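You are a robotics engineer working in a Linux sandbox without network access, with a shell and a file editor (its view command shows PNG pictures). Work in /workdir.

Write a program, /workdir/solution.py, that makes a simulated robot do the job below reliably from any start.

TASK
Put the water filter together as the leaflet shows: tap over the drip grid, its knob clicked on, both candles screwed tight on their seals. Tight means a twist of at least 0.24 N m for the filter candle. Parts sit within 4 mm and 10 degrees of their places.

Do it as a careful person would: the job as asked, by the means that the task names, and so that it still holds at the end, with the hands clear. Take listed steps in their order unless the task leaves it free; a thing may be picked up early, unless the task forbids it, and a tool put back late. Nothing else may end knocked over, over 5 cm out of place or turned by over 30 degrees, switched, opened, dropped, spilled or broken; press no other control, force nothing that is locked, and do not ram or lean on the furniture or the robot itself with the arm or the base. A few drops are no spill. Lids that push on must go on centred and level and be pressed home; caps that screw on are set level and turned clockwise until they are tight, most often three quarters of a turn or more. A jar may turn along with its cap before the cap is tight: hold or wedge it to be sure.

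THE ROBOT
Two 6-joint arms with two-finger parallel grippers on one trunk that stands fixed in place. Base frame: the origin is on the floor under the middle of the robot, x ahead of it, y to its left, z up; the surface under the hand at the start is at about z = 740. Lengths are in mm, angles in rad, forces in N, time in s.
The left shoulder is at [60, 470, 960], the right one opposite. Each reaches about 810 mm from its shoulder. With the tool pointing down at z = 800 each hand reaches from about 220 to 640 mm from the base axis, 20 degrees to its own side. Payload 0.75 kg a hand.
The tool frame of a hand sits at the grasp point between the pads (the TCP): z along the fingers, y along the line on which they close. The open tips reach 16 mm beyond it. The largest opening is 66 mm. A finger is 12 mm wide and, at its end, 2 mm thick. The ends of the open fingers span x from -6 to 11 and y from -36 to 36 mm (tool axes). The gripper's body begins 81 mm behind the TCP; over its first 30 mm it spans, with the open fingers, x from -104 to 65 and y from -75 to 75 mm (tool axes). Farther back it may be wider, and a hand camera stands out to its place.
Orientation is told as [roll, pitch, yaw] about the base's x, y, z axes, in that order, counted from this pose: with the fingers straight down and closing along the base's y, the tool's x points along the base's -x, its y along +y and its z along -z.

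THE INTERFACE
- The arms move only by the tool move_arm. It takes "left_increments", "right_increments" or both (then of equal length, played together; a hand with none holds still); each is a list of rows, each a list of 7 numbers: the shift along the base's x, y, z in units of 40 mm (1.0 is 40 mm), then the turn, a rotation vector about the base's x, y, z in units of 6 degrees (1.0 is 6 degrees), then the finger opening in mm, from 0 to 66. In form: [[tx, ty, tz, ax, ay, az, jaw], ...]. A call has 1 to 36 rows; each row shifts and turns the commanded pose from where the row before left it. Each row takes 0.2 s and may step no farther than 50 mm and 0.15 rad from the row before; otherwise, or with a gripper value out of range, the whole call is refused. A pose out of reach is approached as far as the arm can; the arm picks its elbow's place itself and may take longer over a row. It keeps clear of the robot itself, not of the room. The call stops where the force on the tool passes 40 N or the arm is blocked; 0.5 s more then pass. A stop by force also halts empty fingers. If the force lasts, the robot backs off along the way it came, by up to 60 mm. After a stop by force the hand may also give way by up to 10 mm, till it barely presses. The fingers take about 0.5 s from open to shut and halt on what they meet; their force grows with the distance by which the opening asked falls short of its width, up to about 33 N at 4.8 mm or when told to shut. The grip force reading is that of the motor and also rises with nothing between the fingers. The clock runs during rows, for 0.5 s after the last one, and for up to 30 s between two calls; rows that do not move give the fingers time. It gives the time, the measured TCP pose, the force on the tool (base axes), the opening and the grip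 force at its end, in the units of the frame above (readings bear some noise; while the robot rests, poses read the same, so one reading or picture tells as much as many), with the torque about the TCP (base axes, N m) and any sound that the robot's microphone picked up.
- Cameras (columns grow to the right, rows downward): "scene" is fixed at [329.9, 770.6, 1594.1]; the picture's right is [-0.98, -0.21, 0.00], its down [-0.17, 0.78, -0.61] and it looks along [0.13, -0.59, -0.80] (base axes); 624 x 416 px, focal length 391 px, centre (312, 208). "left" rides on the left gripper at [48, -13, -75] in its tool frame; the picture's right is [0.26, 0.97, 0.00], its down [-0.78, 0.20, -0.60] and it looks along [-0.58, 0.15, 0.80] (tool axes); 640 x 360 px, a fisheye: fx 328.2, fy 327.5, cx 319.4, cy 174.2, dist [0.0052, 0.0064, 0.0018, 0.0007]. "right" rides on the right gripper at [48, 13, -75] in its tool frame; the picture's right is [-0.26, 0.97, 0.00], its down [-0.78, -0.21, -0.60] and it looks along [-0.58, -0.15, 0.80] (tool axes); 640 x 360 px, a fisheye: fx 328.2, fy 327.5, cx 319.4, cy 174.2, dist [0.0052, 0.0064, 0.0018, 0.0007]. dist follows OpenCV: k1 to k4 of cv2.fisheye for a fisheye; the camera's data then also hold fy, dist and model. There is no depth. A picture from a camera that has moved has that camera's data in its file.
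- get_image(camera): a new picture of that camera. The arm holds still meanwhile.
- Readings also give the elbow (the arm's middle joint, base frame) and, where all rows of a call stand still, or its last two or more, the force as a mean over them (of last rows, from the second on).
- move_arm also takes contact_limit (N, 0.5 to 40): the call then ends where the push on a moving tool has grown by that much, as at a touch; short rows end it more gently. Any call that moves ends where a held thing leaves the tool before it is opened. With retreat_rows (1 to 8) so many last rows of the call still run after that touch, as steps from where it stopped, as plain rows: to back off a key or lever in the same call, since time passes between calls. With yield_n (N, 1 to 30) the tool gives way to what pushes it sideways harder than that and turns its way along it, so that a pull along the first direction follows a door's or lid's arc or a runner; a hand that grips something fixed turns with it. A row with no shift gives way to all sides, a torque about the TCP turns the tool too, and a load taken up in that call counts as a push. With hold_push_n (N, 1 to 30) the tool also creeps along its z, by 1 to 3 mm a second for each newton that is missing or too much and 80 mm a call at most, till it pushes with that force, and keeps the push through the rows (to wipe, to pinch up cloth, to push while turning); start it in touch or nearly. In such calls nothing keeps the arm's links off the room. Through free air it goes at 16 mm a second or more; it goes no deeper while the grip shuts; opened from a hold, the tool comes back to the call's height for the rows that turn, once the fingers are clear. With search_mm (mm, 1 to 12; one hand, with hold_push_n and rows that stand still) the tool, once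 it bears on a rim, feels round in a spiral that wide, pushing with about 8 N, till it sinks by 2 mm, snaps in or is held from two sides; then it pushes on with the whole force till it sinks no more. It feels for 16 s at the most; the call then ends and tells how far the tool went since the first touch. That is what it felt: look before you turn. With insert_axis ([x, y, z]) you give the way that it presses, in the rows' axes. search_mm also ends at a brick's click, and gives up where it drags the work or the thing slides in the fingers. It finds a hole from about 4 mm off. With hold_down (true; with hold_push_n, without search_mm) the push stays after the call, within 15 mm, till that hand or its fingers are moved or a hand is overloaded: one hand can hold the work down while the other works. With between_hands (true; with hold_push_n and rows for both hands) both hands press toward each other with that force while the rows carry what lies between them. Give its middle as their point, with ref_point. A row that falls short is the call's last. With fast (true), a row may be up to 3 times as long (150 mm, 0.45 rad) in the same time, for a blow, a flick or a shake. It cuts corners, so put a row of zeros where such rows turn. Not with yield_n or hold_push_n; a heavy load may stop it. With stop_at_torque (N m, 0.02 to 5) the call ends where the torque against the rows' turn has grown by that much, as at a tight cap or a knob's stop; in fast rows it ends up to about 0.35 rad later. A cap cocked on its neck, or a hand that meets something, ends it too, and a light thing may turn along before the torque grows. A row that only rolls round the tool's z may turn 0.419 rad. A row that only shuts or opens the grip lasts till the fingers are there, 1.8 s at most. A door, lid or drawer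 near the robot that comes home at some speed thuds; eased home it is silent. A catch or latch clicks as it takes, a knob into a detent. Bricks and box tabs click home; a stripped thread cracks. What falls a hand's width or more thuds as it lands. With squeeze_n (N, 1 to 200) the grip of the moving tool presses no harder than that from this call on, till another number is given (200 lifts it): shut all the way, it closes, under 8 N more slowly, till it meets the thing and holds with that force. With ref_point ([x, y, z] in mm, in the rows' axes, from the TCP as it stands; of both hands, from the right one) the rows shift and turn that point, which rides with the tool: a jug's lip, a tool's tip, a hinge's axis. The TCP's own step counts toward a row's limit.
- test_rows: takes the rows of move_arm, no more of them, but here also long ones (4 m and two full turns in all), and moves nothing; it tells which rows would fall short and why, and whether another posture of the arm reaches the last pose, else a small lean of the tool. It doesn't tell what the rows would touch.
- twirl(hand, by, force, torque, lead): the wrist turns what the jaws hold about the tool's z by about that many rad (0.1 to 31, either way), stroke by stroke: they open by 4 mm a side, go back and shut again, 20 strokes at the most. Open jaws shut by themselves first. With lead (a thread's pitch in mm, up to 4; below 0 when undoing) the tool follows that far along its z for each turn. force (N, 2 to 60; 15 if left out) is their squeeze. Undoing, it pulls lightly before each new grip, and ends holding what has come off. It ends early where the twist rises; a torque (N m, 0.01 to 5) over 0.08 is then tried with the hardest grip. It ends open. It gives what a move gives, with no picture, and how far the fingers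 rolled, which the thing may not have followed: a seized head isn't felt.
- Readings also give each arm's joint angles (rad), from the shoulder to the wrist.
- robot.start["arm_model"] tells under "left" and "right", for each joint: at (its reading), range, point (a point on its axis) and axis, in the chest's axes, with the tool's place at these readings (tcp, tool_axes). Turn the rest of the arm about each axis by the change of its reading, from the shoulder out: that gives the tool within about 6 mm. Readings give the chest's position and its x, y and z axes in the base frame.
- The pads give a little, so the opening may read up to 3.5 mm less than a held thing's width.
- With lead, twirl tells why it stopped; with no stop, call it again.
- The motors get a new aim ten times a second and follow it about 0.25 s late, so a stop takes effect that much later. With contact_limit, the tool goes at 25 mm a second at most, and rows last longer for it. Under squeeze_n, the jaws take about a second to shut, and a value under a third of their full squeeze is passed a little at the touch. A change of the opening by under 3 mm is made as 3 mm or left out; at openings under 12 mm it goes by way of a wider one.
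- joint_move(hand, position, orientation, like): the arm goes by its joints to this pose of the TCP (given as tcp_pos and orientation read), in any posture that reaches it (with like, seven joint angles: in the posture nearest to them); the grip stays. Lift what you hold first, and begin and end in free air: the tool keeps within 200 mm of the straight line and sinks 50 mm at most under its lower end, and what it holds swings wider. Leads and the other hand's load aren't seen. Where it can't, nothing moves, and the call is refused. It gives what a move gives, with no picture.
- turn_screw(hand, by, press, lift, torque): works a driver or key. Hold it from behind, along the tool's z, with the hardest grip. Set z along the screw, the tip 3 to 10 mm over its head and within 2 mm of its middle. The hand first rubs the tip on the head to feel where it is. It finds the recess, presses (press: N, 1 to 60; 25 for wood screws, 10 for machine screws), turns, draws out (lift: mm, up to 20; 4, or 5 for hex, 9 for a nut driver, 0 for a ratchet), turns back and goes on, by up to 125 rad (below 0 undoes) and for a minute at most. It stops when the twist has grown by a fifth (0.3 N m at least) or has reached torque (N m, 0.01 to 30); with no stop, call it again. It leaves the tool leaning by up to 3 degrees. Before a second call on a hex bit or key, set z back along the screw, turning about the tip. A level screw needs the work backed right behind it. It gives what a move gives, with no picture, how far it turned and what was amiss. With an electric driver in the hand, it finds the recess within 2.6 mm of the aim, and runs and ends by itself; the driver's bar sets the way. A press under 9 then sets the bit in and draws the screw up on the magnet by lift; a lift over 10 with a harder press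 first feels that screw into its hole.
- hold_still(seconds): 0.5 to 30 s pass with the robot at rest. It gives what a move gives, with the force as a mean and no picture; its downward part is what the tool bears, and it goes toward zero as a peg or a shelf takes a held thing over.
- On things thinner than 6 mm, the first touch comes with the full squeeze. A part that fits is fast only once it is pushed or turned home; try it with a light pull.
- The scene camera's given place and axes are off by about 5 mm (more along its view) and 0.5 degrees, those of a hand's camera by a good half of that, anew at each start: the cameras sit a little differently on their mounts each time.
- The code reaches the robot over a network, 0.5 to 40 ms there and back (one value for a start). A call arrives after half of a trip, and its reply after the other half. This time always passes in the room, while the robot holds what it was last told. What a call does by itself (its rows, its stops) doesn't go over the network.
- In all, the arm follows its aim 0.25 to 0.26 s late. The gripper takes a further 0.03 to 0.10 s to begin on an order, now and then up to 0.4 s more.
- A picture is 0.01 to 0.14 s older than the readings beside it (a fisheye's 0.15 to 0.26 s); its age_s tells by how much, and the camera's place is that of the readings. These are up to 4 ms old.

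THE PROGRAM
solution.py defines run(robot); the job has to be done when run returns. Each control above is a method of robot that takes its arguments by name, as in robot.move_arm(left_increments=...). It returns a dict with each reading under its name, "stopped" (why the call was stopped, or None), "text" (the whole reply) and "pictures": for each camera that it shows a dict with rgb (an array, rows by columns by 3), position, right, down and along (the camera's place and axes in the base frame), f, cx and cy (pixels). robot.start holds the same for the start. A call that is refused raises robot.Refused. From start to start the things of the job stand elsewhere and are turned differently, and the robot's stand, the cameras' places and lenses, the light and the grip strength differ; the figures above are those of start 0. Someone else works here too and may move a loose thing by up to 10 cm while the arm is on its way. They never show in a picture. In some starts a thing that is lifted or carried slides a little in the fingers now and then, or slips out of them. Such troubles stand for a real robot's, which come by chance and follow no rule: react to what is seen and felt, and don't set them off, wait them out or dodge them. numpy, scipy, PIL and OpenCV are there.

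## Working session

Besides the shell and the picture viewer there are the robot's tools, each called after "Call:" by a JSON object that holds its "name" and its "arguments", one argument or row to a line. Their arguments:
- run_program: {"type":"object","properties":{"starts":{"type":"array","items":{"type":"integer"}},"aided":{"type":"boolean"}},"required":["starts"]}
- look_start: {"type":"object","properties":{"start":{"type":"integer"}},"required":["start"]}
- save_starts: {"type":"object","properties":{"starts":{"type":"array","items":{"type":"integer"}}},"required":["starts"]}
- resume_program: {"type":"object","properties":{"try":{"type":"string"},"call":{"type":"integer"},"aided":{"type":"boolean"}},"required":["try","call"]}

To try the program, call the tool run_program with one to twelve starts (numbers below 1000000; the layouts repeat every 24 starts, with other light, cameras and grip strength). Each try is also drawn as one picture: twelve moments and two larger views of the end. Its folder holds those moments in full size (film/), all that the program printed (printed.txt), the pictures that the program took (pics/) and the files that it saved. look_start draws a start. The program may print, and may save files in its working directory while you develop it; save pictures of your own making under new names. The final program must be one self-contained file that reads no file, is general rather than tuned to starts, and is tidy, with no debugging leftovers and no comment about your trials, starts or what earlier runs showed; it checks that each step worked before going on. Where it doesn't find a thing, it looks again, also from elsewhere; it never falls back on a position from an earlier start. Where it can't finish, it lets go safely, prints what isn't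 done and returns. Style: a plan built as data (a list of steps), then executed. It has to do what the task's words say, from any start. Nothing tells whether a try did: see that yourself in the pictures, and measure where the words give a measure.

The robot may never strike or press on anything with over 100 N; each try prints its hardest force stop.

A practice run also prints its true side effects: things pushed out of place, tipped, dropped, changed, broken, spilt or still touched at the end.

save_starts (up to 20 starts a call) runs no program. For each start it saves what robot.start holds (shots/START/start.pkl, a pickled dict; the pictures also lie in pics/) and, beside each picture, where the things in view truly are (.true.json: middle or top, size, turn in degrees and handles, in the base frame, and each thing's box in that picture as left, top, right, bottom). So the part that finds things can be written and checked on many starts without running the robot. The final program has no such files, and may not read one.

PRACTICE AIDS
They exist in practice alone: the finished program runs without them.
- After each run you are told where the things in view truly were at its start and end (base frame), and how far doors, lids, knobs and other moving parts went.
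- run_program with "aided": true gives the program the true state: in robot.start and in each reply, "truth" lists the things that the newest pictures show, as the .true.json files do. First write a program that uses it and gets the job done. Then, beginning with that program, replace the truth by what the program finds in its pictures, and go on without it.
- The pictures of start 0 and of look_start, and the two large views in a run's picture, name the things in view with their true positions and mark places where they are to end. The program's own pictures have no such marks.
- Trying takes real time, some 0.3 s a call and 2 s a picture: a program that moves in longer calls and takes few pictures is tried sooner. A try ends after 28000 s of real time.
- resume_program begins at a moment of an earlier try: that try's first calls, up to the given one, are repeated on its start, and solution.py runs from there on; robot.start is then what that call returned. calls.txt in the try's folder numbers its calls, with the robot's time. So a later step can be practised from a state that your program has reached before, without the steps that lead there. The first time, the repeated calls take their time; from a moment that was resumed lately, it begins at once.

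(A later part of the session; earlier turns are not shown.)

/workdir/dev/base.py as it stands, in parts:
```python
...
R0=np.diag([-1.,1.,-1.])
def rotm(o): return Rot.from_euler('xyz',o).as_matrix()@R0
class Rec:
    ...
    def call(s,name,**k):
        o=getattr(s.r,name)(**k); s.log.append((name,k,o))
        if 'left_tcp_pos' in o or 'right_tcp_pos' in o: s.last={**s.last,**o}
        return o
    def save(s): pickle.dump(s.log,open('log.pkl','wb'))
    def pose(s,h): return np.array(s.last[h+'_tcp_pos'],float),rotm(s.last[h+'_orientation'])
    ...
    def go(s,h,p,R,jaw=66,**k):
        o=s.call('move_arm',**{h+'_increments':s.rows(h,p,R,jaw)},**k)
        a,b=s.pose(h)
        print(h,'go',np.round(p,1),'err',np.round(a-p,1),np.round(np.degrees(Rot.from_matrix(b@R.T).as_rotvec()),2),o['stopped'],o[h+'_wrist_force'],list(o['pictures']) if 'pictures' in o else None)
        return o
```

Call:
{"name": "run_program", "arguments": {
  "starts": [0],
  "aided": true
}}

```text
start 0: the program ran to its end; ended at 14 s after 16 calls; force stops 0; side effects: none; picture: runs/004_start0/film.png
truly, at the start (base frame, mm): filter stand middle [607.0, 81.0, 776.0], turned -98.0 degrees; drip grid middle [382.0, 85.0, 749.0], turned 97.0 degrees; tap tank middle [663.0, 362.0, 799.0], turned -92.0 degrees; stone cage middle [456.0, 304.0, 774.0], turned 100.0 degrees; middle dish middle [418.0, 458.0, 756.0], turned 85.0 degrees; carbon cartridge middle [586.0, 526.0, 765.0], turned 101.0 degrees; candle tank middle [664.0, -152.0, 788.0], turned -81.0 degrees; filter lid middle [425.0, -275.0, 762.0], turned 86.0 degrees; rubber seal middle [338.0, 12.0, 744.0], turned 75.0 degrees; rubber seal middle [358.0, -71.0, 744.0], turned 77.0 degrees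; tap knob middle [365.0, 183.0, 749.0], turned 120.0 degrees; filter candle middle [487.0, -99.0, 776.0], turned 85.0 degrees; filter candle middle [583.0, -338.0, 776.0], turned 81.0 degrees
truly, at the end (base frame, mm): filter stand middle [607.0, 81.0, 776.0], turned -98.0 degrees; drip grid middle [382.0, 85.0, 749.0], turned 97.0 degrees; tap tank middle [663.0, 362.0, 799.0], turned -92.0 degrees; stone cage middle [456.0, 304.0, 774.0], turned 100.0 degrees; middle dish middle [418.0, 458.0, 756.0], turned 85.0 degrees; carbon cartridge middle [586.0, 526.0, 765.0], turned 101.0 degrees; candle tank middle [664.0, -152.0, 788.0], turned -81.0 degrees; filter lid middle [425.0, -275.0, 762.0], turned 86.0 degrees; rubber seal middle [338.0, 12.0, 744.0], turned 75.0 degrees; rubber seal middle [358.0, -71.0, 744.0], turned 77.0 degrees; tap knob middle [365.0, 183.0, 749.0], turned 120.0 degrees; filter candle middle [487.0, -99.0, 776.0], turned 85.0 degrees; filter candle middle [583.0, -338.0, 776.0], turned 81.0 degrees; filter leaflet middle [908.0, 98.0, 873.0], turned -91.0 degrees
t joints allow a turn about the tool's z of: [3.491, -2.618]
chest position: [-0.1, -0.1, 960.1]
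chest axes: [[1.0, 0.0, 0.0], [0.0, 1.0, 0.0], [0.0, 0.0, 1.0]]
{'stopped': None, 'text': 'left hand would fall short: row 1, 2 (row 1: the arm is stretched; short by 199.0 mm and 0.0 rad; no clear posture reaches the last pose from here)', 'left hand would fall short': 'row 1, 2 (row 1: the arm is stretched; short by 199.0 mm and 0.0 rad; no clear posture reaches the last pose from here)', 'truth': [{'name': 'filter stand', 'centre': [607.0, 81.0, 776.0], 'size': [190.0, 258.0, 72.0], 'yaw': -98.0, 'tilt': 0, 'foot_top_z': [740.0, 812.0]}, {'name': 'drip grid', 'centre': [382.0, 85.0, 749.0], 'size': [60.0, 60.0, 18.0], 'yaw': 97.0, 'tilt': 0, 'foot_top_z': [740.0, 758.0]}, {'name': 'tap tank', 'centre': [663.0, 362.0, 799.0], 'size': [176.0, 228.0, 118.0], 'yaw': -92.0, 'tilt': 0, 'foot_top_z': [740.0, 858.0]}, {'name': 'stone cage', 'centre': [456.0, 304.0, 774.0], 'size': [58.0, 58.0, 68.0], 'yaw': 100.0, 'tilt': 0, 'foot_top_z': [740.0, 808.0]}, {'name': 'middle dish', 'centre': [418.0, 458.0, 756.0], 'size': [180.0, 180.0, 32.0], 'yaw': 85.0, 'tilt': 0, 'foot_top_z': [740.0, 772.0]}, {'name': 'carbon cartridge', 'centre': [586.0, 526.0, 765.0], 'size': [54.0, 54.0, 51.0], 'yaw': 101.0, 'tilt': 0, 'foot_top_z': [740.0, 791.0]}, {'name': 'candle tank', 'centre': [664.0, -152.0, 788.0], 'size': [176.0, 176.0, 96.0], 'yaw': -81.0, 'tilt': 0, 'foot_top_z': [740.0, 836.0]}, {'name': 'filter lid', 'centre': [425.0, -275.0, 762.0], 'size': [180.0, 180.0, 45.0], 'yaw': 86.0, 'tilt': 0, 'foot_top_z': [740.0, 785.0]}, {'name': 'rubber seal', 'centre': [338.0, 12.0, 744.0], 'size': [34.0, 34.0, 9.0], 'yaw': 75.0, 'tilt': 0, 'foot_top_z': [740.0, 749.0]}, {'name': 'rubber seal', 'centre': [358.0, -71.0, 744.0], 'size': [34.0, 34.0, 9.0], 'yaw': 77.0, 'tilt': 0, 'foot_top_z': [740.0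, 749.0]}, {'name': 'tap knob', 'centre': [365.0, 183.0, 749.0], 'size': [26.0, 26.0, 18.0], 'yaw': 120.0, 'tilt': 0, 'foot_top_z': [740.0, 757.0]}, {'name': 'filter candle', 'centre': [487.0, -99.0, 776.0], 'size': [53.0, 53.0, 72.0], 'yaw': 85.0, 'tilt': 0, 'foot_top_z': [740.0, 812.0]}, {'name': 'filter candle', 'centre': [583.0, -338.0, 776.0], 'size': [53.0, 53.0, 72.0], 'yaw': 81.0, 'tilt': 0, 'foot_top_z': [740.0, 812.0]}, {'name': 'filter leaflet', 'centre': [908.0, 98.0, 873.0], 'size': [420.0, 193.0, 265.0], 'yaw': -91.0, 'tilt': 0, 'foot_top_z': [740.0, 1005.0]}], 'pictures': {}}
```

```bash
cd /workdir; ls -R runs/004_start0; cut -c1-600 runs/004_start0/printed.txt; cat runs/004_start0/calls.txt
```

```text
runs/004_start0:
calls.txt
film
film.png
log.pkl
pics
printed.txt
solution.py

runs/004_start0/film:
00_0s.png
01_0s.png
02_6s.png
03_6s.png
04_6s.png
05_6s.png
06_12s.png
07_12s.png
08_12s.png
09_12s.png
10_14s.png
11_14s.png

runs/004_start0/pics:
000_left.json
000_left.png
000_right.json
000_right.png
000_scene.json
000_scene.png
003_left.json
003_left.png
006_left.json
006_left.png
008_left.json
008_left.png
/workdir/runs/004_start0 ['.link', 'solution.py', 'printed.txt', 'pics'] True
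['Refused', '_answer', '_n', 'start']
right go [ 350 -350 1050] err [ 3.1  3.2 -1.7] [0.17 0.69 0.23] None [10.5, 5.4, 2.7] []
clock: 1.8
left_tcp_pos: [272.4, 100.7, 1083.1]
left_orientation: [0.014, 0.005, 0.0]
left_wrist_force: [-1.1, 1.8, -0.3]
left_wrist_torque: [-0.13, 0.05, -0.03]
left_width: 65.9
left_finger_force: 0.1
left_joint angles: [1.049, 0.253, 0.0, 1.161, -0.002, 1.744, 1.047]
left_elbow: [125.8, 354.9, 1236.0]
right_tcp_pos: [353.1, -346.8, 1048.3]
right_orientation: [0.003, 0.012, 0.004]
right_wrist_force: [10.5, 5.4, 2.7]
right_wrist_torque: [0.11, -0.4, -0.03]
right_width: 65.9
right_finger_force: 0.1
right_joint angles: [0.394, -0.129, 0.0, 1.758, 0.007, 1.524, 0.389]
right_elbow: [79.1, -461.9, 1265.0]
right joints allow a turn about the tool's z of: [2.618, -3.316]
chest position: [-0.1, -0.1, 960.1]
chest axes: [[1.0, 0.0, 0.0], [0.0, 1.0, 0.0], [0.0, 0.0, 1.0]]
dict_keys(['stopped', 'text', 'clock', 'left_tcp_pos', 'left_orientation', 'left_wrist_force', 'left_wrist_torque', 'left_width', 'left_finger_force', 'left_joint angles', 'left_elbow', 'right_tcp_pos', 'right_orientation', 'right_wrist_force', 'right_wrist_torque', 'right_width', 'right_finger_force', 'right_joint angles', 'right_elbow', "right joints allow a turn about the tool's z of", 'chest position', 'chest axes', 'truth', 'pictures'])
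left go [ 620  230 1050] err [-2.8 -2.  -2.2] [-0.5   0.75 -0.5 ] None [-24.5, 12.8, -10.8] []
left go [ 620  130 1050] err [ 0.7 57.7 -3.7] [ 0.1   0.57 -0.58] None [-15.5, 10.4, -6.0] []
left go [ 620   30 1050] err [  0.5 156.3  -1.2] [-0.2   0.12 -0.51] None [-14.4, 9.8, -4.5] []
taken
dict_keys(['stopped', 'text', 'taken', 'truth', 'pictures'])
left go [ 690   30 1000] err [-69.  155.   48.1] [-0.25  0.06 -0.42] None [-8.9, 6.7, -2.5] []
left go [ 690  130 1000] err [-68.9  54.2  45.9] [-0.2   0.12 -0.51] None [-10.3, 8.0, -1.5] []
left go [ 690  230 1000] err [-63.9 -42.9  46.1] [-0.5  -0.57 -0.28] None [0.8, -2.2, 5.6] []
left go [690  30 940] err [-62.7 156.4  98.5] [-0.15 -0.06 -0.25] None [-11.7, 6.6, -1.8] []
left go [690 130 940] err [-61.9  56.1  94.6] [ 0.    0.23 -0.29] None [-10.7, 6.2, -0.9] []
left go [690 230 940] err [-2.3 -0.7 -3.3] [-0.15  0.46 -0.31] None [-19.7, 8.8, -2.5] []
clock: 12.5
left_tcp_pos: [689.1, 228.7, 938.0]
left_orientation: [-0.007, -0.498, -0.002]
left_wrist_force: [-17.0, 7.5, -2.5]
left_mean force: [-18.33, 7.93, -1.43]
left_wrist_torque: [-0.04, -0.29, -0.01]
left_width: 65.9
left_finger_force: 0.1
left_joint angles: [0.422, 1.061, 0.0, 0.311, -0.195, 1.312, 0.424]
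left_elbow: [325.1, 351.0, 1053.9]
right_tcp_pos: [351.3, -349.2, 1047.7]
right_orientation: [0.003, 0.014, -0.002]
right_wrist_force: [7.7, 3.8, 0.7]
right_mean force: [6.85, 3.26, 0.96]
right_wrist_torque: [-0.05, -0.06, -0.02]
right_width: 65.9
right_finger_force: 0.0
right_joint angles: [0.387, -0.136, 0.0, 1.766, 0.009, 1.524, 0.389]
right_elbow: [77.0, -463.0, 1264.9]
left joints allow a turn about the tool's z of: [3.491, -2.618]
chest position: [-0.1, -0.1, 960.1]
chest axes: [[1.0, 0.0, 0.0], [0.0, 1.0, 0.0], [0.0, 0.0, 1.0]]
clock: 13.4
left_tcp_pos: [689.2, 228.7, 938.1]
left_orientation: [-0.007, -0.498, -0.002]
left_wrist_force: [-16.8, 6.8, -1.9]
left_mean force: [-16.82, 7.35, -1.45]
left_wrist_torque: [-0.02, -0.27, -0.03]
left_width: 65.9
left_finger_force: 0.1
left_joint angles: [0.422, 1.061, 0.0, 0.311, -0.195, 1.312, 0.424]
left_elbow: [325.1, 351.0, 1053.9]
right_tcp_pos: [351.2, -349.3, 1047.7]
right_orientation: [0.003, 0.014, -0.002]
right_wrist_force: [5.9, 2.4, 0.8]
right_mean force: [6.55, 3.37, 0.64]
right_wrist_torque: [-0.06, 0.02, -0.02]
right_width: 65.9
right_finger_force: 0.1
right_joint angles: [0.387, -0.136, 0.0, 1.766, 0.009, 1.524, 0.389]
right_elbow: [77.0, -463.0, 1264.9]
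left joints allow a turn about the tool's z of: [3.491, -2.618]
chest position: [-0.1, -0.1, 960.1]
chest axes: [[1.0, 0.0, 0.0], [0.0, 1.0, 0.0], [0.0, 0.0, 1.0]]
{'stopped': None, 'text': 'left hand would fall short: row 1, 2 (row 1: the arm is stretched; short by 199.0 mm and 0.0 rad; no clear posture reaches the last pose from here)', 'left hand would fall short': 'row 1, 2 (row 1: the arm is stretched; short by 199.0 mm and 0.0 rad; no clear posture reaches the last pose from here)', 'truth': [{'name': 'filter stand', 'centre': [607.0, 81.0, 776.0], 'size': [190.0, 258.0, 72.0], 'yaw': -98.0, 'tilt': 0, 'foot_top_z': [740.0, 812.0]}, {'name': 'drip grid', 'centre': [382.0, 85.0, 749.0], 'size': [60.0, 60.0, 18.0], 'yaw': 97.0, 'tilt': 0, 'foot_top_z
1 1.8 s move_arm
2 4.4 s move_arm
3 4.4 s get_image
4 5.6 s move_arm
5 5.6 s get_image
6 6.4 s move_arm
7 6.4 s get_image
8 7.2 s move_arm
9 8.0 s move_arm
10 8.7 s move_arm
11 9.4 s move_arm
12 10.2 s move_arm
13 11.6 s move_arm
14 12.5 s move_arm
15 13.4 s move_arm
16 13.5 s test_rows
```

View /workdir/runs/004_start0/film.png

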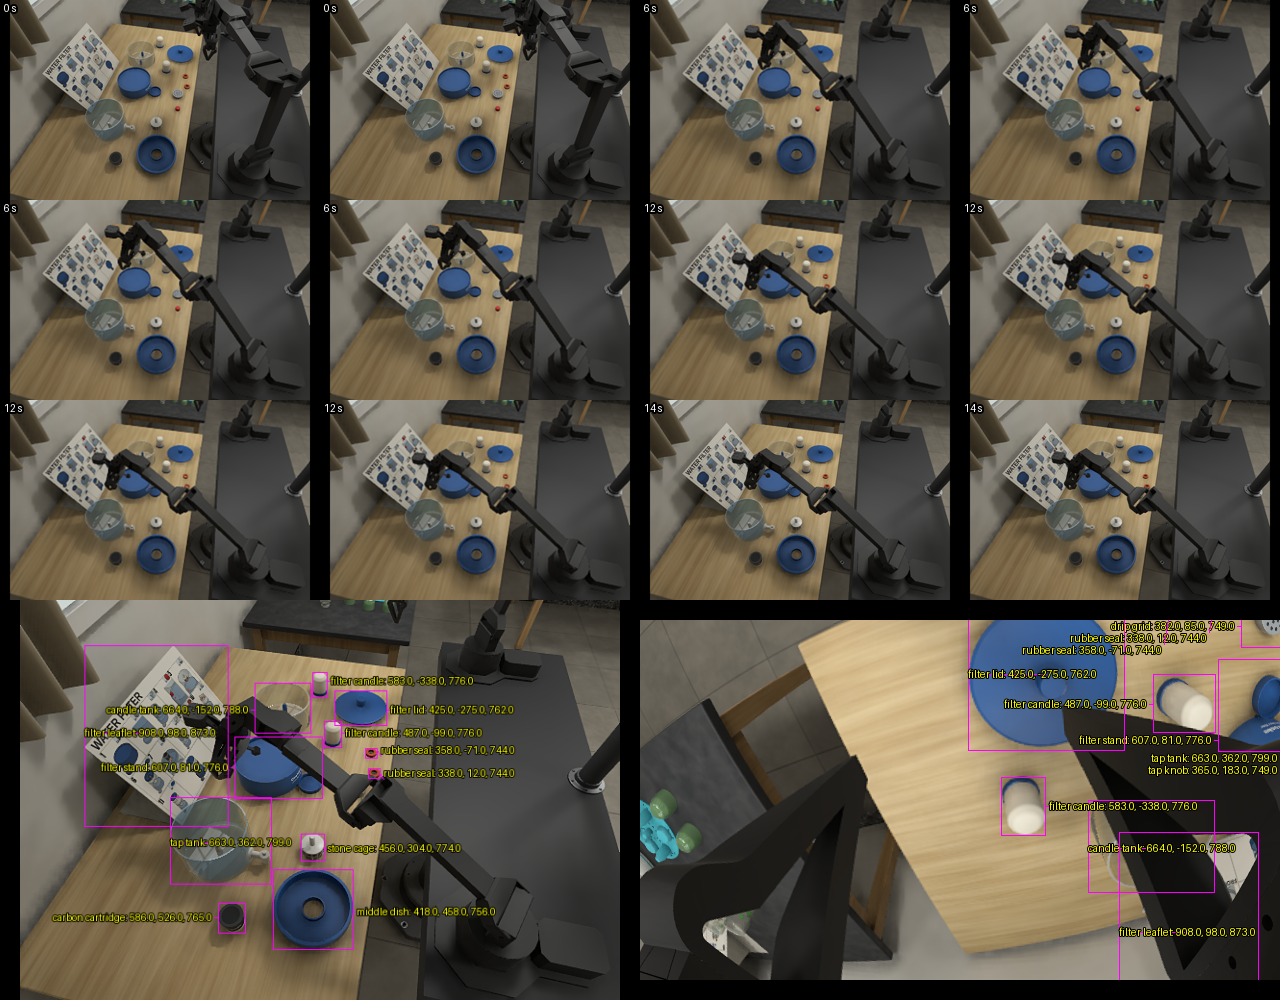

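```bash
cd /workdir; python3 -c "
import cv2
ims=[cv2.imread(f'runs/004_start0/pics/{n}_left.png') for n in ['003','008']]
cv2.imwrite('dev/m.png',cv2.resize(cv2.rotate(cv2.vconcat(ims),cv2.ROTATE_180),None,fx=2,fy=2,interpolation=cv2.INTER_CUBIC))"
```

```text
(no output)
```

View /workdir/dev/m.png

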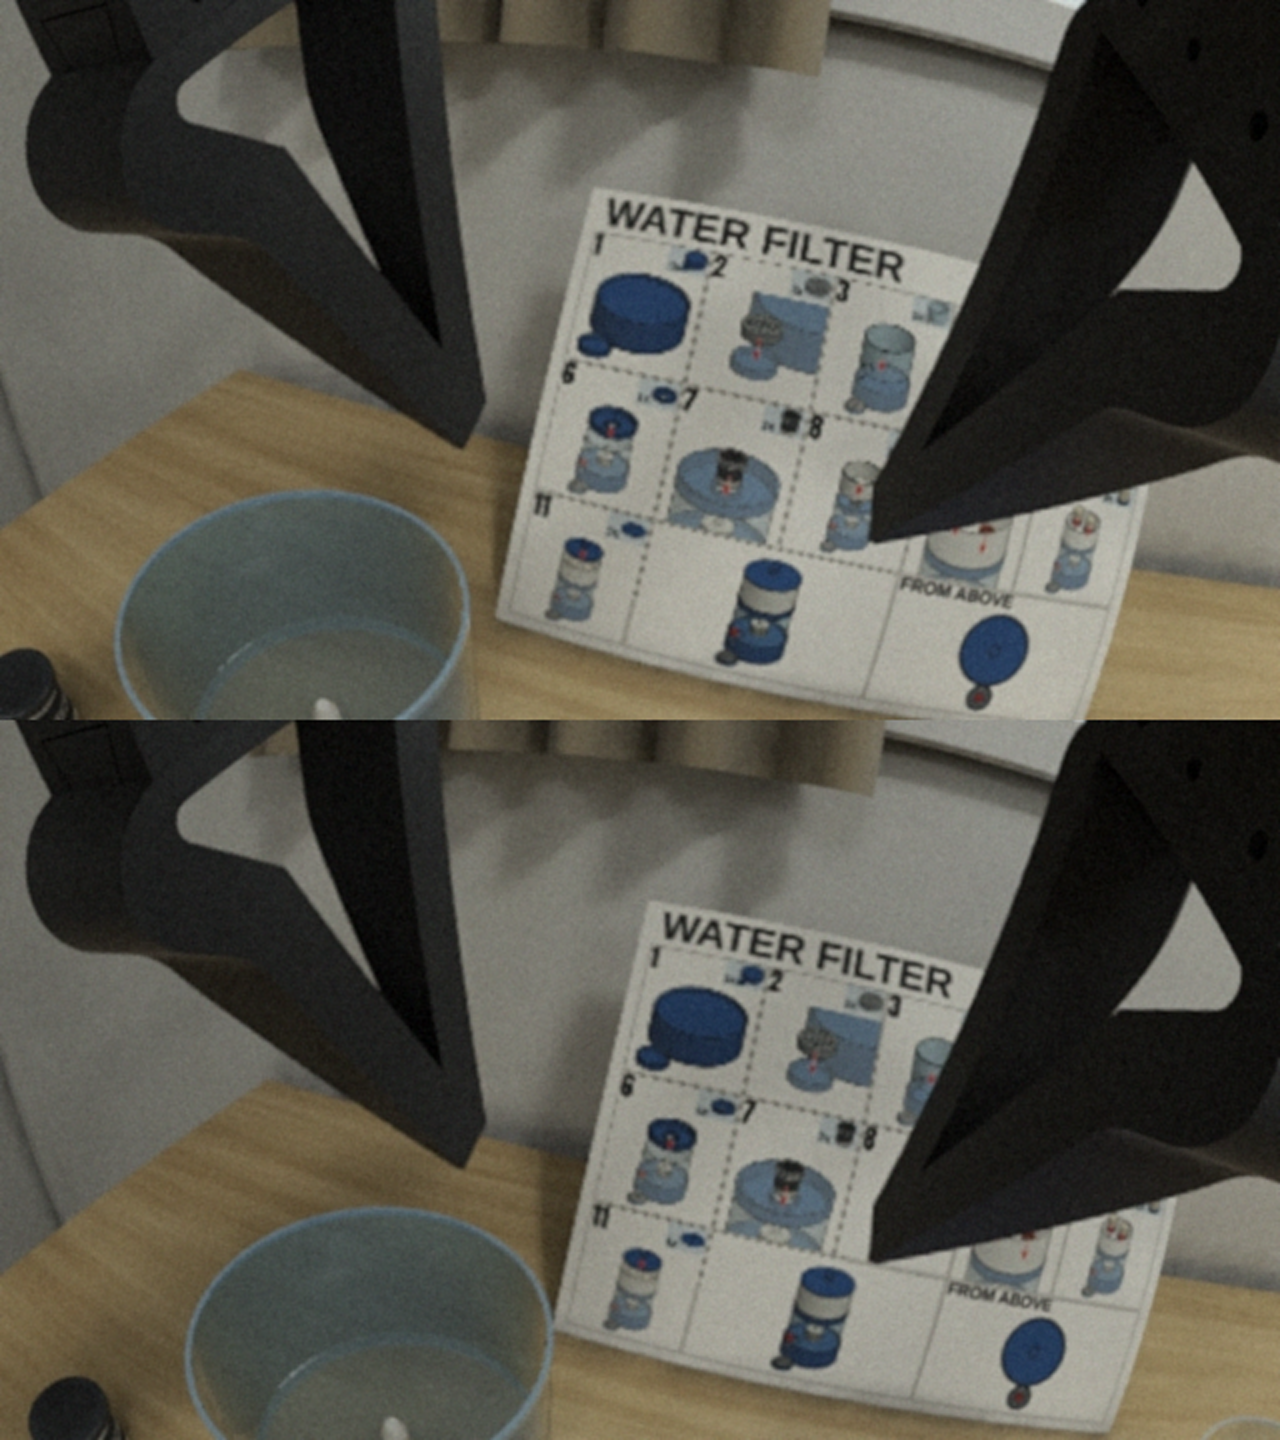

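```bash
cd /workdir; cat > dev/kin.py <<'E'
SIDE={'left':1.,'right':-1.}
UPPER,FORE,TOOL,BEND=305.94,300.,200.,0.1974
LO=np.array([-3.054,-1.815,0.21,-3.054,-1.832,-3.054]); HI=np.array([3.054,1.221,3.106,3.054,2.199,3.054])
def rx(a): c,s=np.cos(a),np.sin(a); return np.array([[1,0,0],[0,c,-s],[0,s,c]])
def ry(a): c,s=np.cos(a),np.sin(a); return np.array([[c,0,s],[0,1,0],[-s,0,c]])
def rz(a): c,s=np.cos(a),np.sin(a); return np.array([[c,-s,0],[s,c,0],[0,0,1]])
def shoulder(h): return np.array([60.,470*SIDE[h],960.])
def fk(h,q):
    s=-SIDE[h]; A=rz(s*q[0]); e=shoulder(h)+A@ry(q[1]+BEND)[:,2]*UPPER
    F=A@ry(q[1]+q[2]); w=e+F[:,2]*FORE
    T=F@rz(s*q[3])@ry(q[4])@rz(s*q[5])
    return w+T[:,2]*TOOL,T
def ik(h,p,R):
    s=-SIDE[h]; w=np.asarray(p,float)-R[:,2]*TOOL-shoulder(h); d=np.linalg.norm(w)
    c=(d*d-UPPER**2-FORE**2)/(2*UPPER*FORE)
    if abs(c)>1: return None
    b=np.arccos(c); a=np.arctan2(np.hypot(w[0],w[1]),w[2])-np.arctan2(FORE*np.sin(b),UPPER+FORE*np.cos(b))
    hd=np.arctan2(w[1],w[0]); M=(rz(hd)@ry(a+b)).T@R
    return np.array([s*hd,a-BEND,b+BEND,s*np.arctan2(M[1,2],M[0,2]),np.arccos(np.clip(M[2,2],-1,1)),s*np.arctan2(M[2,1],-M[2,0])])
def reach(h,p,R): return np.linalg.norm(np.asarray(p,float)-R[:,2]*TOOL-shoulder(h))
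def q6(o,h): return np.delete(np.array(o[h+'_joint angles'],float),2)
CAMP={'left':np.array([48.,-13,-75]),'right':np.array([48.,13,-75])}
def lean(h,p,tilt,roll=0.):
    """tool leaning outward from the shoulder by tilt; roll about its own axis (0 = radial)"""
    d=np.asarray(p,float)-shoulder(h); hd=np.arctan2(d[1],d[0])
    return rz(hd)@ry(-tilt)@rz(roll)@R0
E
cat > dev/t.py <<'E'
exec(open('dev/base.py').read()); exec(open('dev/kin.py').read())
L=pickle.load(open('runs/004_start0/log.pkl','rb'))
for n,k,o in L:
    for h in SIDE:
        if h+'_tcp_pos' in o:
            q=q6(o,h); p,R=fk(h,q); R2=rotm(o[h+'_orientation'])
            qq=ik(h,o[h+'_tcp_pos'],R2)
            print(h,np.round(p-o[h+'_tcp_pos'],1),np.round(np.degrees(Rot.from_matrix(R@R2.T).as_rotvec()),2),None if qq is None else np.round(qq-q,3),round(reach(h,p,R),1))
for s in range(6):
  d=pickle.load(open(f'shots/{s}/start.pkl','rb'))
  for h in SIDE:
    c=d['pictures'][h]; R=rotm(d[h+'_orientation'])
    print(s,h,np.round(R.T@(c['position']-d[h+'_tcp_pos']),1),np.round(R.T@c['right'],3),np.round(R.T@c['down'],3),np.round(R.T@c['along'],3),c['f'],c['fy'],c['cx'],c['cy'],c['dist'],d['chest position'],d['arm_model'][h]['point'][1])
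E
python3 dev/t.py
```

```text
left [ 0.1 -0.2 -0.8] [ 0.13  0.18 -0.11] [ 0.001 -0.003  0.002 -0.002 -0.002  0.003] 537.0
right [ 0.   0.4 -0.8] [-0.01  0.11 -0.01] [ 0.    -0.002  0.001 -0.001  0.     0.   ] 490.6
left [ 0.4 -0.  -0.8] [ 0.07  0.09 -0.09] [ 0.001 -0.002 -0.    -0.001  0.     0.003] 537.0
right [ 0.1  0.2 -0.5] [-0.05  0.07  0.04] [-0.001 -0.002  0.     0.     0.    -0.   ] 430.7
left [ 0.7  0.2 -0. ] [0.   0.06 0.06] [ 0.001 -0.005  0.009 -0.001 -0.005  0.001] 585.8
right [ 0.2  0.4 -0. ] [0.03 0.05 0.09] [-0.    -0.002  0.002 -0.001 -0.001  0.001] 429.6
left [ 0.1  0.  -1. ] [ 0.03  0.06 -0.01] [ 0.     0.003 -0.01  -0.     0.005 -0.001] 604.9
right [ 0.1 -0.3 -0.3] [ 0.01  0.1  -0.03] [ 0.002 -0.001  0.    -0.001 -0.001  0.001] 429.2
left [-0.  -0.4 -0.3] [ 0.04  0.04 -0.07] [-0.    -0.006  0.011 -0.    -0.006  0.002] 605.0
right [ 0.2 -0.2 -0.3] [ 0.01  0.1  -0.03] [ 0.001 -0.001  0.001 -0.001 -0.001  0.001] 429.2
left [-0.1 -0.7 -1.5] [ 0.05  0.17 -0.12] [-0.001 -0.007  0.009 -0.001 -0.005  0.002] 605.4
right [ 0.3 -0.2 -0.3] [ 0.01  0.1  -0.03] [ 0.002 -0.002  0.001 -0.001 -0.001  0.001] 429.2
left [ 0.5  0.1 -0.6] [0.09 0.11 0.08] [ 0.    -0.022  0.043  0.001 -0.022  0.005] 605.6
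right [ 0.4 -0.1 -0.3] [ 0.01  0.1  -0.03] [ 0.001 -0.002  0.001 -0.001 -0.001  0.001] 429.2
left [ 0.4  0.3 -0.1] [ 0.02  0.03 -0.09] [ 0.001 -0.008  0.015 -0.001 -0.007  0.004] 605.4
right [ 0.4 -0.1 -0.3] [ 0.01  0.1  -0.03] [ 0.001 -0.002  0.001 -0.001 -0.001  0.001] 429.2
left [ 0.6  0.2 -0.5] [-0.03  0.07 -0.05] [ 0.001 -0.01   0.019 -0.002 -0.009  0.004] 605.6
right [ 0.5 -0.  -0.3] [ 0.01  0.1  -0.03] [ 0.001 -0.003  0.002 -0.001 -0.001  0.001] 429.2
left [ 0.2  0.3 -1. ] [ 0.02  0.12 -0.02] [ 0.001 -0.002  0.001 -0.001 -0.001  0.001] 605.6
right [ 0.5  0.  -0.6] [-0.01  0.16 -0.03] [ 0.001 -0.003  0.002 -0.001 -0.001  0.001] 429.0
left [0.6 0.1 0.1] [-0.05 -0.05  0.05] [ 0.    -0.007  0.014 -0.001 -0.006  0.001] 604.6
right [ 0.3  0.  -0.1] [ 0.03  0.05 -0.03] [ 0.001 -0.001  0.001 -0.001 -0.     0.   ] 429.0
left [ 0.1 -0.1 -0.6] [-0.03  0.08 -0.02] [ 0.    -0.005  0.009 -0.001 -0.005  0.001] 605.0
right [ 0.4  0.  -0.1] [ 0.03  0.05 -0.03] [ 0.001 -0.002  0.002 -0.001 -0.     0.001] 429.0
left [-0.  -0.1 -0.7] [-0.03  0.08 -0.02] [ 0.    -0.002  0.003 -0.001 -0.001  0.001] 605.0
right [ 0.5  0.1 -0.1] [ 0.03  0.05 -0.03] [ 0.001 -0.002  0.002 -0.001 -0.001  0.   ] 429.0
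0 left [ 47.8 -13.4 -73.9] [ 0.256  0.967 -0.002] [-0.776  0.205 -0.597] [-0.576  0.154  0.803] 328.2 327.5 319.4 174.2 [0.0052 0.0064 0.0018 0.0007] [-0.1, -0.1, 960.1] [60.0, 470.0, 0.0]
0 right [ 49.3  13.6 -74.3] [-0.256  0.967 -0.   ] [-0.775 -0.206 -0.597] [-0.577 -0.153  0.802] 328.2 327.5 319.4 174.2 [0.0052 0.0064 0.0018 0.0007] [-0.1, -0.1, 960.1] [60.0, -470.0, 0.0]
1 left [ 47.6 -12.7 -74. ] [ 0.254  0.967 -0.   ] [-0.775  0.203 -0.598] [-0.579  0.152  0.801] 328.2 327.5 319.4 174.2 [0.0052 0.0064 0.0018 0.0007] [-0.1, -0.1, 959.9] [60.0, 470.0, 0.0]
1 right [ 49.4  11.9 -74.6] [-0.258  0.966 -0.   ] [-0.775 -0.207 -0.597] [-0.577 -0.154  0.802] 328.2 327.5 319.4 174.2 [0.0052 0.0064 0.0018 0.0007] [-0.1, -0.1, 959.9] [60.0, -470.0, 0.0]
2 left [ 48.1 -13.4 -74. ] [ 0.258  0.966 -0.   ] [-0.776  0.207 -0.596] [-0.576  0.154  0.803] 328.2 327.5 319.4 174.2 [0.0052 0.0064 0.0018 0.0007] [0.0, 0.1, 960.0] [60.0, 470.0, 0.0]
2 right [ 49.5  14.1 -73.7] [-0.255  0.967  0.001] [-0.775 -0.204 -0.597] [-0.577 -0.153  0.802] 328.2 327.5 319.4 174.2 [0.0052 0.0064 0.0018 0.0007] [0.0, 0.1, 960.0] [60.0, -470.0, 0.0]
3 left [ 47.9 -13.  -74.1] [ 0.256  0.967 -0.001] [-0.776  0.205 -0.597] [-0.577  0.153  0.802] 328.2 327.5 319.4 174.2 [0.0052 0.0064 0.0018 0.0007] [-0.2, 0.0, 960.1] [60.0, 470.0, 0.0]
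3 right [ 49.4  13.2 -74.3] [-0.257  0.966  0.   ] [-0.776 -0.206 -0.596] [-0.576 -0.153  0.803] 328.2 327.5 319.4 174.2 [0.0052 0.0064 0.0018 0.0007] [-0.2, 0.0, 960.1] [60.0, -470.0, 0.0]
4 left [ 48.8 -12.3 -74.1] [ 0.257  0.966 -0.   ] [-0.774  0.206 -0.598] [-0.578  0.154  0.801] 328.2 327.5 319.4 174.2 [0.0052 0.0064 0.0018 0.0007] [-0.0, -0.2, 959.9] [60.0, 470.0, 0.0]
4 right [ 46.7  12.5 -74.2] [-0.256  0.967 -0.001] [-0.775 -0.206 -0.598] [-0.578 -0.152  0.802] 328.2 327.5 319.4 174.2 [0.0052 0.0064 0.0018 0.0007] [-0.0, -0.2, 959.9] [60.0, -470.0, 0.0]
5 left [ 48.8 -12.6 -74. ] [0.258 0.966 0.   ] [-0.775  0.207 -0.597] [-0.577  0.154  0.802] 328.2 327.5 319.4 174.2 [0.0052 0.0064 0.0018 0.0007] [-0.0, 0.0, 959.9] [60.0, 470.0, 0.0]
5 right [ 47.1  12.8 -74.1] [-0.255  0.967  0.001] [-0.776 -0.204 -0.597] [-0.578 -0.153  0.802] 328.2 327.5 319.4 174.2 [0.0052 0.0064 0.0018 0.0007] [-0.0, 0.0, 959.9] [60.0, -470.0, 0.0]
```

```bash
cd /workdir; cat > dev/look.py <<'E'
def look_pose(h,T,dist,zmin,pref_tilt=0.,roll=0.,up=0.12):
    """pose whose camera sees T at the given distance"""
    T=np.asarray(T,float)
    al=np.array([-0.577,0.153*SIDE[h],0.802]); dn=np.array([-0.775,0.206*SIDE[h],-0.597])
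    v=al*np.cos(up)-dn*np.sin(up)
    for d in np.arange(dist,600,10):
        for t in np.arange(pref_tilt,pref_tilt+0.8,0.05):
            R=lean(h,T,t,roll); p=T-R@(CAMP[h]+v*d)
            if p[2]>=zmin and reach(h,p,R)<595: return p,R
E
cat > dev/e2.py <<'E'
def run(robot):
    r=Rec(robot)
    tr={}
    for t in robot.start['truth']: tr.setdefault(t['name'],[]).append(np.array(t['centre']))
    def shot(h,T,dist,zmin,tag,**k):
        p,R=look_pose(h,T,dist,zmin,**k)
        a,b=r.pose(h)
        top=max(a[2],p[2],930)
        if np.linalg.norm((a-p)[:2])>60 and min(a[2],p[2])<920:
            if a[2]<920: r.go(h,[a[0],a[1],930],b)
            r.go(h,[p[0],p[1],max(p[2],930)],R)
        r.go(h,p,R); r.call('hold_still',seconds=0.5); r.call('get_image',camera=h); print('PIC',len(r.log)-1,tag)
    r.go('right',[300,-450,1050],rotm([0,0,0]))
    shot('left',[900,230,900],200,900,'leafL',pref_tilt=0.4)
    shot('left',[900,110,900],200,900,'leafM',pref_tilt=0.4)
    for n,d,z in [('tap tank',200,900),('carbon cartridge',130,820),('middle dish',200,820),('stone cage',130,830),('tap knob',110,780),('drip grid',120,790),('filter stand',220,860)]:
        shot('left',tr[n][0],d,z,n)
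        shot('left',tr[n][0],d+30,z,n+' side',pref_tilt=0.55 if n in('carbon cartridge','stone cage','tap tank','filter stand') else -0.3)
    shot('left',tr['tap tank'][0]+[-125,0,-10],120,830,'tap')
    shot('left',tr['tap tank'][0]+[-125,0,-10],140,830,'tap side',pref_tilt=0.5)
    shot('left',tr['filter stand'][0]+[-95,15,-20],140,830,'tray')
    r.go('left',[350,300,1000],rotm([0,0,0]))
    r.go('left',[300,450,1050],rotm([0,0,0]))
    shot('right',[900,-50,900],200,900,'leafR',pref_tilt=0.4)
    shot('right',[900,30,900],200,900,'leafR2',pref_tilt=0.4)
    for n,i,d,z in [('candle tank',0,200,880),('filter candle',0,140,840),('filter lid',0,200,820),('rubber seal',1,110,780)]:
        shot('right',tr[n][i],d,z,n)
        shot('right',tr[n][i],d+30,z,n+' side',pref_tilt=0.55 if n in('candle tank','filter candle','filter lid') else -0.3)
    r.save()
E
cat dev/base.py dev/kin.py dev/look.py dev/e2.py > solution.py
```

```text
(no output)
```

Call:
{"name": "run_program", "arguments": {
  "starts": [0],
  "aided": true
}}

```text
start 0: the program ran to its end; ended at 132 s after 136 calls; force stops 0; side effects: none; picture: runs/005_start0/film.png
truly, at the start (base frame, mm): filter stand middle [607.0, 81.0, 776.0], turned -98.0 degrees; drip grid middle [382.0, 85.0, 749.0], turned 97.0 degrees; tap tank middle [663.0, 362.0, 799.0], turned -92.0 degrees; stone cage middle [456.0, 304.0, 774.0], turned 100.0 degrees; middle dish middle [418.0, 458.0, 756.0], turned 85.0 degrees; carbon cartridge middle [586.0, 526.0, 765.0], turned 101.0 degrees; candle tank middle [664.0, -152.0, 788.0], turned -81.0 degrees; filter lid middle [425.0, -275.0, 762.0], turned 86.0 degrees; rubber seal middle [338.0, 12.0, 744.0], turned 75.0 degrees; rubber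 seal middle [358.0, -71.0, 744.0], turned 77.0 degrees; tap knob middle [365.0, 183.0, 749.0], turned 120.0 degrees; filter candle middle [487.0, -99.0, 776.0], turned 85.0 degrees; filter candle middle [583.0, -338.0, 776.0], turned 81.0 degrees
truly, at the end (base frame, mm): filter stand middle [607.0, 81.0, 776.0], turned -98.0 degrees; drip grid middle [382.0, 85.0, 749.0], turned 97.0 degrees; tap tank middle [663.0, 362.0, 799.0], turned -92.0 degrees; stone cage middle [456.0, 304.0, 774.0], turned 100.0 degrees; middle dish middle [418.0, 458.0, 756.0], turned 85.0 degrees; carbon cartridge middle [586.0, 526.0, 765.0], turned 101.0 degrees; candle tank middle [664.0, -152.0, 788.0], turned -81.0 degrees; filter lid middle [425.0, -275.0, 762.0], turned 86.0 degrees; rubber seal middle [338.0, 12.0, 744.0], turned 75.0 degrees; rubber seal middle [358.0, -71.0, 744.0], turned 77.0 degrees; tap knob middle [365.0, 183.0, 749.0], turned 120.0 degrees; filter candle middle [487.0, -99.0, 776.0], turned 85.0 degrees; filter candle middle [583.0, -338.0, 776.0], turned 81.0 degrees
 1.31  0.28] None [28.6, 19.6, -3.8] []
right go [698.8 -59.  909.1] err [ 0.  -0.1  0.8] [ 0.13 -0.05 -0.02] None [28.7, 19.5, -3.5] []
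PIC 98 leafR2
right go [698.9 -59.3 930. ] err [ 0.5  0.5 -5. ] [-0.06  0.16 -0.18] None [1.0, 1.0, -7.8] []
right go [ 593.  -173.9  930. ] err [-1.   4.3 34. ] [ 1.54 -2.43  0.19] None [-15.4, -7.9, -5.2] []
right go [ 593.  -173.9  882.6] err [-1.4 -1.2 10.1] [ 0.09 -0.41  0.23] None [3.8, 2.5, 5.2] []
PIC 103 candle tank
right go [ 591.3 -175.7  930. ] err [ 0.5  0.3 -3.1] [0.13 0.   0.02] None [-22.6, -11.8, -4.1] []
right go [ 518.8 -204.3  930. ] err [  2.5  -2.1 -12.3] [-1.21  2.08 -0.21] None [13.1, 6.9, -1.5] []
right go [ 518.8 -204.3  881.1] err [-0.1  0.8 19.4] [ 1.01 -1.93 -0.38] None [2.6, 0.2, 4.5] []
PIC 108 candle tank side
right go [ 518.6 -203.3  930. ] err [ -3.7  -2.4 -23.5] [-1.2   1.89 -0.01] None [0.4, -0.1, -7.7] []
right go [ 456.  -114.5  930. ] err [ 4.7  0.1 19.8] [ 1.84 -1.52 -0.3 ] None [-14.6, -12.5, -3.8] []
right go [ 456.  -114.5  848.5] err [-1.6  1.9  5.2] [0.13 0.11 0.27] None [2.8, 1.1, 5.0] []
PIC 113 filter candle
right go [ 454.4 -112.6  930. ] err [ -2.2  -1.3 -27.2] [-1.59  1.81  0.11] None [1.8, -0.9, -6.7] []
right go [ 394.4 -159.6  930. ] err [ 3.   1.3 12.5] [-0.14 -0.5  -0.23] None [9.8, 8.2, -1.0] []
right go [ 394.4 -159.6  844.7] err [-0.7  0.3 17.4] [ 1.35 -1.56  0.1 ] None [2.7, 0.2, 5.2] []
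PIC 118 filter candle side
right go [ 393.5 -159.4  930. ] err [ -3.4  -1.7 -19. ] [-1.29  1.61  0.18] None [-0.4, 1.1, -8.3] []
right go [ 376.8 -286.6  930. ] err [ 0.4  3.1 10.6] [ 0.88 -1.16 -0.09] None [-6.1, -2.6, -5.6] []
right go [ 376.8 -286.6  860.5] err [ 1.9  0.3 10. ] [ 0.4  -0.76 -0.1 ] None [1.6, 1.3, 5.4] []
PIC 123 filter lid
right go [ 378.5 -286.8  930. ] err [ -2.6  -1.  -16.3] [-0.92  1.72  0.06] None [0.3, 1.4, -7.3] []
right go [ 313.  -316.4  930. ] err [ 3.8  1.4 10. ] [ 0.04 -0.5  -0.33] None [8.1, 3.4, 0.8] []
right go [ 313.  -316.4  835.6] err [ 0.3  0.4 16.6] [ 1.03 -1.01 -0.16] None [-1.1, 2.9, 2.8] []
PIC 128 filter lid side
right go [ 313.1 -316.1  930. ] err [ -3.8  -1.  -11.9] [-0.71  1.11  0.11] None [-0.5, 1.5, -8.4] []
right go [346.5 -80.4 930. ] err [ 3.3 -4.9  5.4] [ 0.78 -0.59 -1.05] None [-8.7, -10.5, -2.4] []
right go [346.5 -80.4 781.8] err [0.1 2.8 4.7] [-0.07 -0.09  0.27] None [1.4, 1.9, 4.9] []
PIC 133 rubber seal
right go [351.4 -71.8 794.1] err [-2.3 -0.3 -3.2] [0.37 0.21 0.55] None [-11.5, -14.4, 1.6] []
PIC 136 rubber seal side
```

```bash
cd /workdir; cat > dev/t.py <<'E'
exec(open('dev/base.py').read()); exec(open('dev/kin.py').read())
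L=pickle.load(open('runs/005_start0/log.pkl','rb'))
cmd={h:[np.array(L[0][2][h+'_tcp_pos']),rotm(L[0][2][h+'_orientation'])] for h in SIDE}
h='right'
for i,(n,k,o) in enumerate(L):
    if n=='move_arm':
        h='left' if 'left_increments' in k else 'right'
        for r in k[h+'_increments']:
            cmd[h][0]=cmd[h][0]+np.array(r[:3])*40; cmd[h][1]=Rot.from_rotvec(np.radians(r[3:6])*6).as_matrix()@cmd[h][1]
        d=np.sum(k[h+'_increments'],0)[:3]*40
    if h+'_tcp_pos' in o and i<75:
        print(i,n,h,o['clock'],len(k.get(h+'_increments',[])),np.round(d) if n=='move_arm' else '',np.round(o[h+'_tcp_pos']-cmd[h][0],1),np.round(np.degrees(Rot.from_matrix(rotm(o[h+'_orientation'])@cmd[h][1].T).as_rotvec()),1),o[h+'_wrist_force'],[x for x in o if 'short' in x])
E
python3 dev/t.py; grep PIC runs/005_start0/printed.txt | tr '\n' ';'; ls runs/005_start0/pics | head -20
```

```text
0 start right 0.0 0  [0. 0. 0.] [0. 0. 0.] [0.2, 1.4, 0.8] []
1 move_arm right 2.2 8 [ -21. -301.   29.] [3.5 2.1 2.1] [ 0.7  0.2 -0. ] [9.8, 1.6, 3.2] []
2 move_arm left 5.8 15 [ 519.  147. -153.] [-5.3  1.1 -6.8] [-0.1  1.3 -1.1] [-31.1, 9.1, -0.6] []
3 move_arm left 6.6 1 [  5.  -1. -16.] [-4.   4.5 -7. ] [-0.2  1.6 -0.7] [-31.2, 9.9, 1.9] []
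4 hold_still left 7.7 0  [-3.5  4.2 -6.9] [-0.3  1.4 -0.7] [-30.5, 10.6, 2.7] []
6 move_arm left 8.5 1 [ 0.  0. 23.] [ -2.4   3.9 -13.6] [-0.2  1.6 -0.5] [-28.6, 9.5, -1.7] []
7 move_arm left 9.8 3 [-38. -98.   7.] [ -2.2   3.1 -20.7] [ 0.5  2.  -0.7] [-10.3, 4.6, -2.2] []
8 move_arm left 10.6 1 [ -0.   1. -15.] [ -1.5   2.4 -21.6] [ 0.6  1.9 -0.8] [24.0, -11.9, 0.3] []
9 hold_still left 11.6 0  [ -2.3   2.5 -24.3] [ 0.7  1.9 -0.7] [24.3, -11.5, -0.8] []
11 move_arm left 12.4 1 [ 0.  0. 26.] [ -2.5   3.2 -36. ] [ 1.   2.8 -0.6] [-9.6, 5.0, -6.3] []
12 move_arm left 14.6 8 [-147.  205.   12.] [-2.2 -1.4 -9.9] [-0.8  1.4 -0.1] [-18.2, 3.7, -7.5] []
13 move_arm left 15.6 2 [ -0.   5. -50.] [-1.8 -2.3  0.3] [-1.1  0.5  0.1] [13.0, -3.0, 4.0] []
14 hold_still left 16.6 0  [-2.1 -1.9 -0.7] [-1.1  0.5  0.1] [11.5, -3.2, 5.2] []
16 move_arm left 17.4 1 [ 0.  0. 15.] [-4.2 -1.  -7.5] [-1.   1.2  0.1] [-20.8, 3.3, -7.0] []
17 move_arm left 18.8 4 [-115.   10.    7.] [ 0.9  1.  -6.8] [-0.5  2.1 -0.2] [13.6, -3.0, -1.0] []
18 move_arm left 19.5 1 [ -5.  -2. -29.] [-0.3  1.1  6.8] [-0.8  0.  -0.3] [4.6, 0.4, 5.0] []
19 hold_still left 20.6 0  [-0.8  1.1  5.9] [-0.8 -0.1 -0.4] [4.4, 0.3, 4.8] []
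21 move_arm left 21.4 1 [ 0.  0. 15.] [ -6.6   2.4 -12.3] [-0.3  2.  -0.3] [-1.3, 0.2, -9.4] []
22 move_arm left 22.9 5 [ 79. 148.  18.] [-4.  -1.4  1.6] [-1.2  0.2 -0.4] [-19.3, -2.1, -3.8] []
23 move_arm left 24.3 4 [  -3.    4. -124.] [-0.6 -2.1  7.8] [-1.1 -0.5 -0.5] [5.1, 0.5, 3.8] []
24 hold_still left 25.3 0  [-1.1 -2.3  6.6] [-1.1 -0.5 -0.5] [3.8, 0.3, 5.1] []
26 move_arm left 26.6 3 [  0.   0. 105.] [ -4.9  -1.9 -19.6] [-1.3  2.3 -0.3] [-2.0, -0.6, -8.1] []
27 move_arm left 28.2 5 [-67. -13.  26.] [-0.6  2.4 -6.1] [-1.1  1.8 -0.6] [15.4, 1.6, -1.0] []
28 move_arm left 29.3 3 [  -4.   -4. -120.] [-1.7  2.4  8.6] [-0.8 -0.6 -0.1] [3.1, -0.4, 5.1] []
29 hold_still left 30.4 0  [-1.8  1.8  6.6] [-0.6 -0.6 -0.5] [0.8, 0.4, 4.2] []
31 move_arm left 31.6 3 [ 0.  0. 93.] [ -6.5   1.  -13.7] [-0.8  1.8 -0.3] [-1.2, 0.3, -9.1] []
32 move_arm left 33.1 5 [-120.  -55.   20.] [-2.5  3.2 -6. ] [-0.6  1.4  0.3] [0.8, 0.5, -8.1] []
33 move_arm left 34.3 3 [ -4.  -2. -83.] [0.7 1.8 9.5] [-0.8 -0.7 -0.1] [3.3, 1.1, 6.1] []
34 hold_still left 35.3 0  [0.1 1.8 8.1] [-0.8 -0.7 -0.1] [1.8, 1.3, 6.0] []
36 move_arm left 36.5 3 [22. -3. 25.] [-4.8  1.5  4.1] [-0.8 -0.2  0.1] [-12.5, 1.5, -1.2] []
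37 hold_still left 37.6 0  [-4.3  1.5  4.5] [-0.8  0.1  0.1] [-14.3, 0.9, -1.5] []
39 move_arm left 38.6 2 [ 0.  0. 40.] [-4.2  1.5 -7.3] [-0.6  2.   0.2] [-2.1, 0.4, -7.7] []
40 move_arm left 40.0 4 [  36. -134.   12.] [-5.6  5.4 -8.3] [-0.   2.7  0.6] [-2.7, 1.7, -6.6] []
41 move_arm left 41.1 3 [  1.  -4. -91.] [0.9 2.3 8.6] [-1.2  0.1  0.2] [4.3, -0.4, 5.7] []
42 hold_still left 42.2 0  [0.2 2.  6.5] [-1.1  0.2  0.1] [3.0, -1.4, 6.0] []
44 move_arm left 43.2 2 [ 0.  0. 77.] [ -4.7   4.3 -11.9] [-0.1  2.5  0. ] [-1.3, 0.0, -8.2] []
45 move_arm left 44.5 4 [-62.  21.  18.] [ 0.1  1.2 -0.3] [-0.2  1.6 -0.4] [11.4, -3.3, 1.1] []
46 move_arm left 45.8 3 [  -5.    3. -109.] [ 0.7  0.7 17.8] [-1.2 -0.  -0.4] [0.1, -4.7, 4.6] []
47 hold_still left 46.8 0  [ 0.   0.8 16.9] [-1.1 -0.  -0.9] [0.5, -4.8, 3.7] []
49 move_arm left 48.2 2 [ 0.  0. 80.] [-4.7  3.6  0.9] [-0.   1.4 -0.2] [0.0, 1.0, -9.8] []
50 move_arm left 49.8 5 [  -9. -140.   16.] [-1.7  4.9 10.7] [-0.7  0.5  0.4] [-9.6, 9.7, -3.0] []
51 move_arm left 51.1 4 [  -3.   -1. -153.] [ 1.2  1.  16.9] [-1.1  0.5  0.1] [3.5, -2.5, 4.4] []
52 hold_still left 52.2 0  [ 0.9  1.  15.5] [-1.1  0.5  0.1] [3.1, -1.6, 3.9] []
54 move_arm left 53.4 3 [ 4. -4.  7.] [-3.3  4.2 11.6] [-0.8  0.5  0.2] [-10.3, 11.2, 2.1] []
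55 hold_still left 54.4 0  [-3.1  3.8 11.9] [-0.4  0.9  0.2] [-12.4, 11.9, 2.4] []
57 move_arm left 55.9 4 [  0.   0. 134.] [-3.2  3.9 -5.2] [1.  2.3 0.2] [-2.0, 0.8, -7.6] []
58 move_arm left 57.0 3 [ 12. -89.  17.] [-2.1  6.3 -7.7] [1.5 2.7 0.2] [-2.2, 2.6, -6.9] []
59 move_arm left 58.4 4 [  -1.   -2. -132.] [ 1.2  1.4 15.5] [-0.8  0.7 -0. ] [3.1, -4.3, 4.4] []
60 hold_still left 59.4 0  [ 0.9  1.5 14.6] [-0.9  0.6 -0. ] [3.4, -2.8, 5.1] []
62 move_arm left 60.6 3 [ 4. -6. -9.] [-1.8  4.5  9.6] [-0.5  0.8  0.2] [-13.6, 17.0, 1.6] []
63 hold_still left 61.6 0  [-1.5  4.1  9.4] [-0.4  0.9  0.2] [-14.1, 18.9, 2.3] []
65 move_arm left 63.1 4 [  0.   0. 126.] [ -2.5   4.9 -12. ] [1.5 2.5 0.1] [-1.3, 3.5, -7.2] []
66 move_arm left 64.8 5 [168.  22.  21.] [-2.3  0.9  6.9] [-0.1  0.9 -0.7] [-21.1, 16.1, -4.7] []
67 move_arm left 65.8 2 [ -0.   4. -67.] [-0.7  0.3 12.8] [-0.8  0.3 -0.4] [5.7, -3.2, 5.3] []
68 hold_still left 66.8 0  [-0.8  0.5 11.4] [-0.8  0.4 -0.4] [4.0, -4.2, 5.8] []
70 move_arm left 67.8 2 [ 0.  0. 44.] [-2.   1.8  4.5] [-0.4  0.8 -0.4] [-24.5, 17.6, -6.6] []
71 move_arm left 69.1 3 [-60.  36.   7.] [ 1.2  2.6 -6.6] [ 0.5  2.2 -0.5] [15.2, -10.2, -1.6] []
72 move_arm left 70.0 2 [ -3.  -1. -55.] [ 1.   1.2 14.6] [-0.7  0.3 -0.6] [4.1, -1.3, 5.2] []
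73 hold_still left 71.1 0  [ 0.8  1.1 13.8] [-0.7  0.3 -0.6] [2.6, -1.8, 5.1] []
PIC 5 leafL;PIC 10 leafM;PIC 15 tap tank;PIC 20 tap tank side;PIC 25 carbon cartridge;PIC 30 carbon cartridge side;PIC 35 middle dish;PIC 38 middle dish side;PIC 43 stone cage;PIC 48 stone cage side;PIC 53 tap knob;PIC 56 tap knob side;PIC 61 drip grid;PIC 64 drip grid side;PIC 69 filter stand;PIC 74 filter stand side;PIC 79 tap;PIC 82 tap side;PIC 87 tray;PIC 93 leafR;PIC 98 leafR2;PIC 103 candle tank;PIC 108 candle tank side;PIC 113 filter candle;PIC 118 filter candle side;PIC 123 filter lid;PIC 128 filter lid side;PIC 133 rubber seal;PIC 136 rubber seal side;000_left.json
000_left.png
000_right.json
000_right.png
000_scene.json
000_scene.png
006_left.json
006_left.png
012_left.json
012_left.png
017_left.json
017_left.png
023_left.json
023_left.png
029_left.json
029_left.png
035_left.json
035_left.png
041_left.json
041_left.png
```

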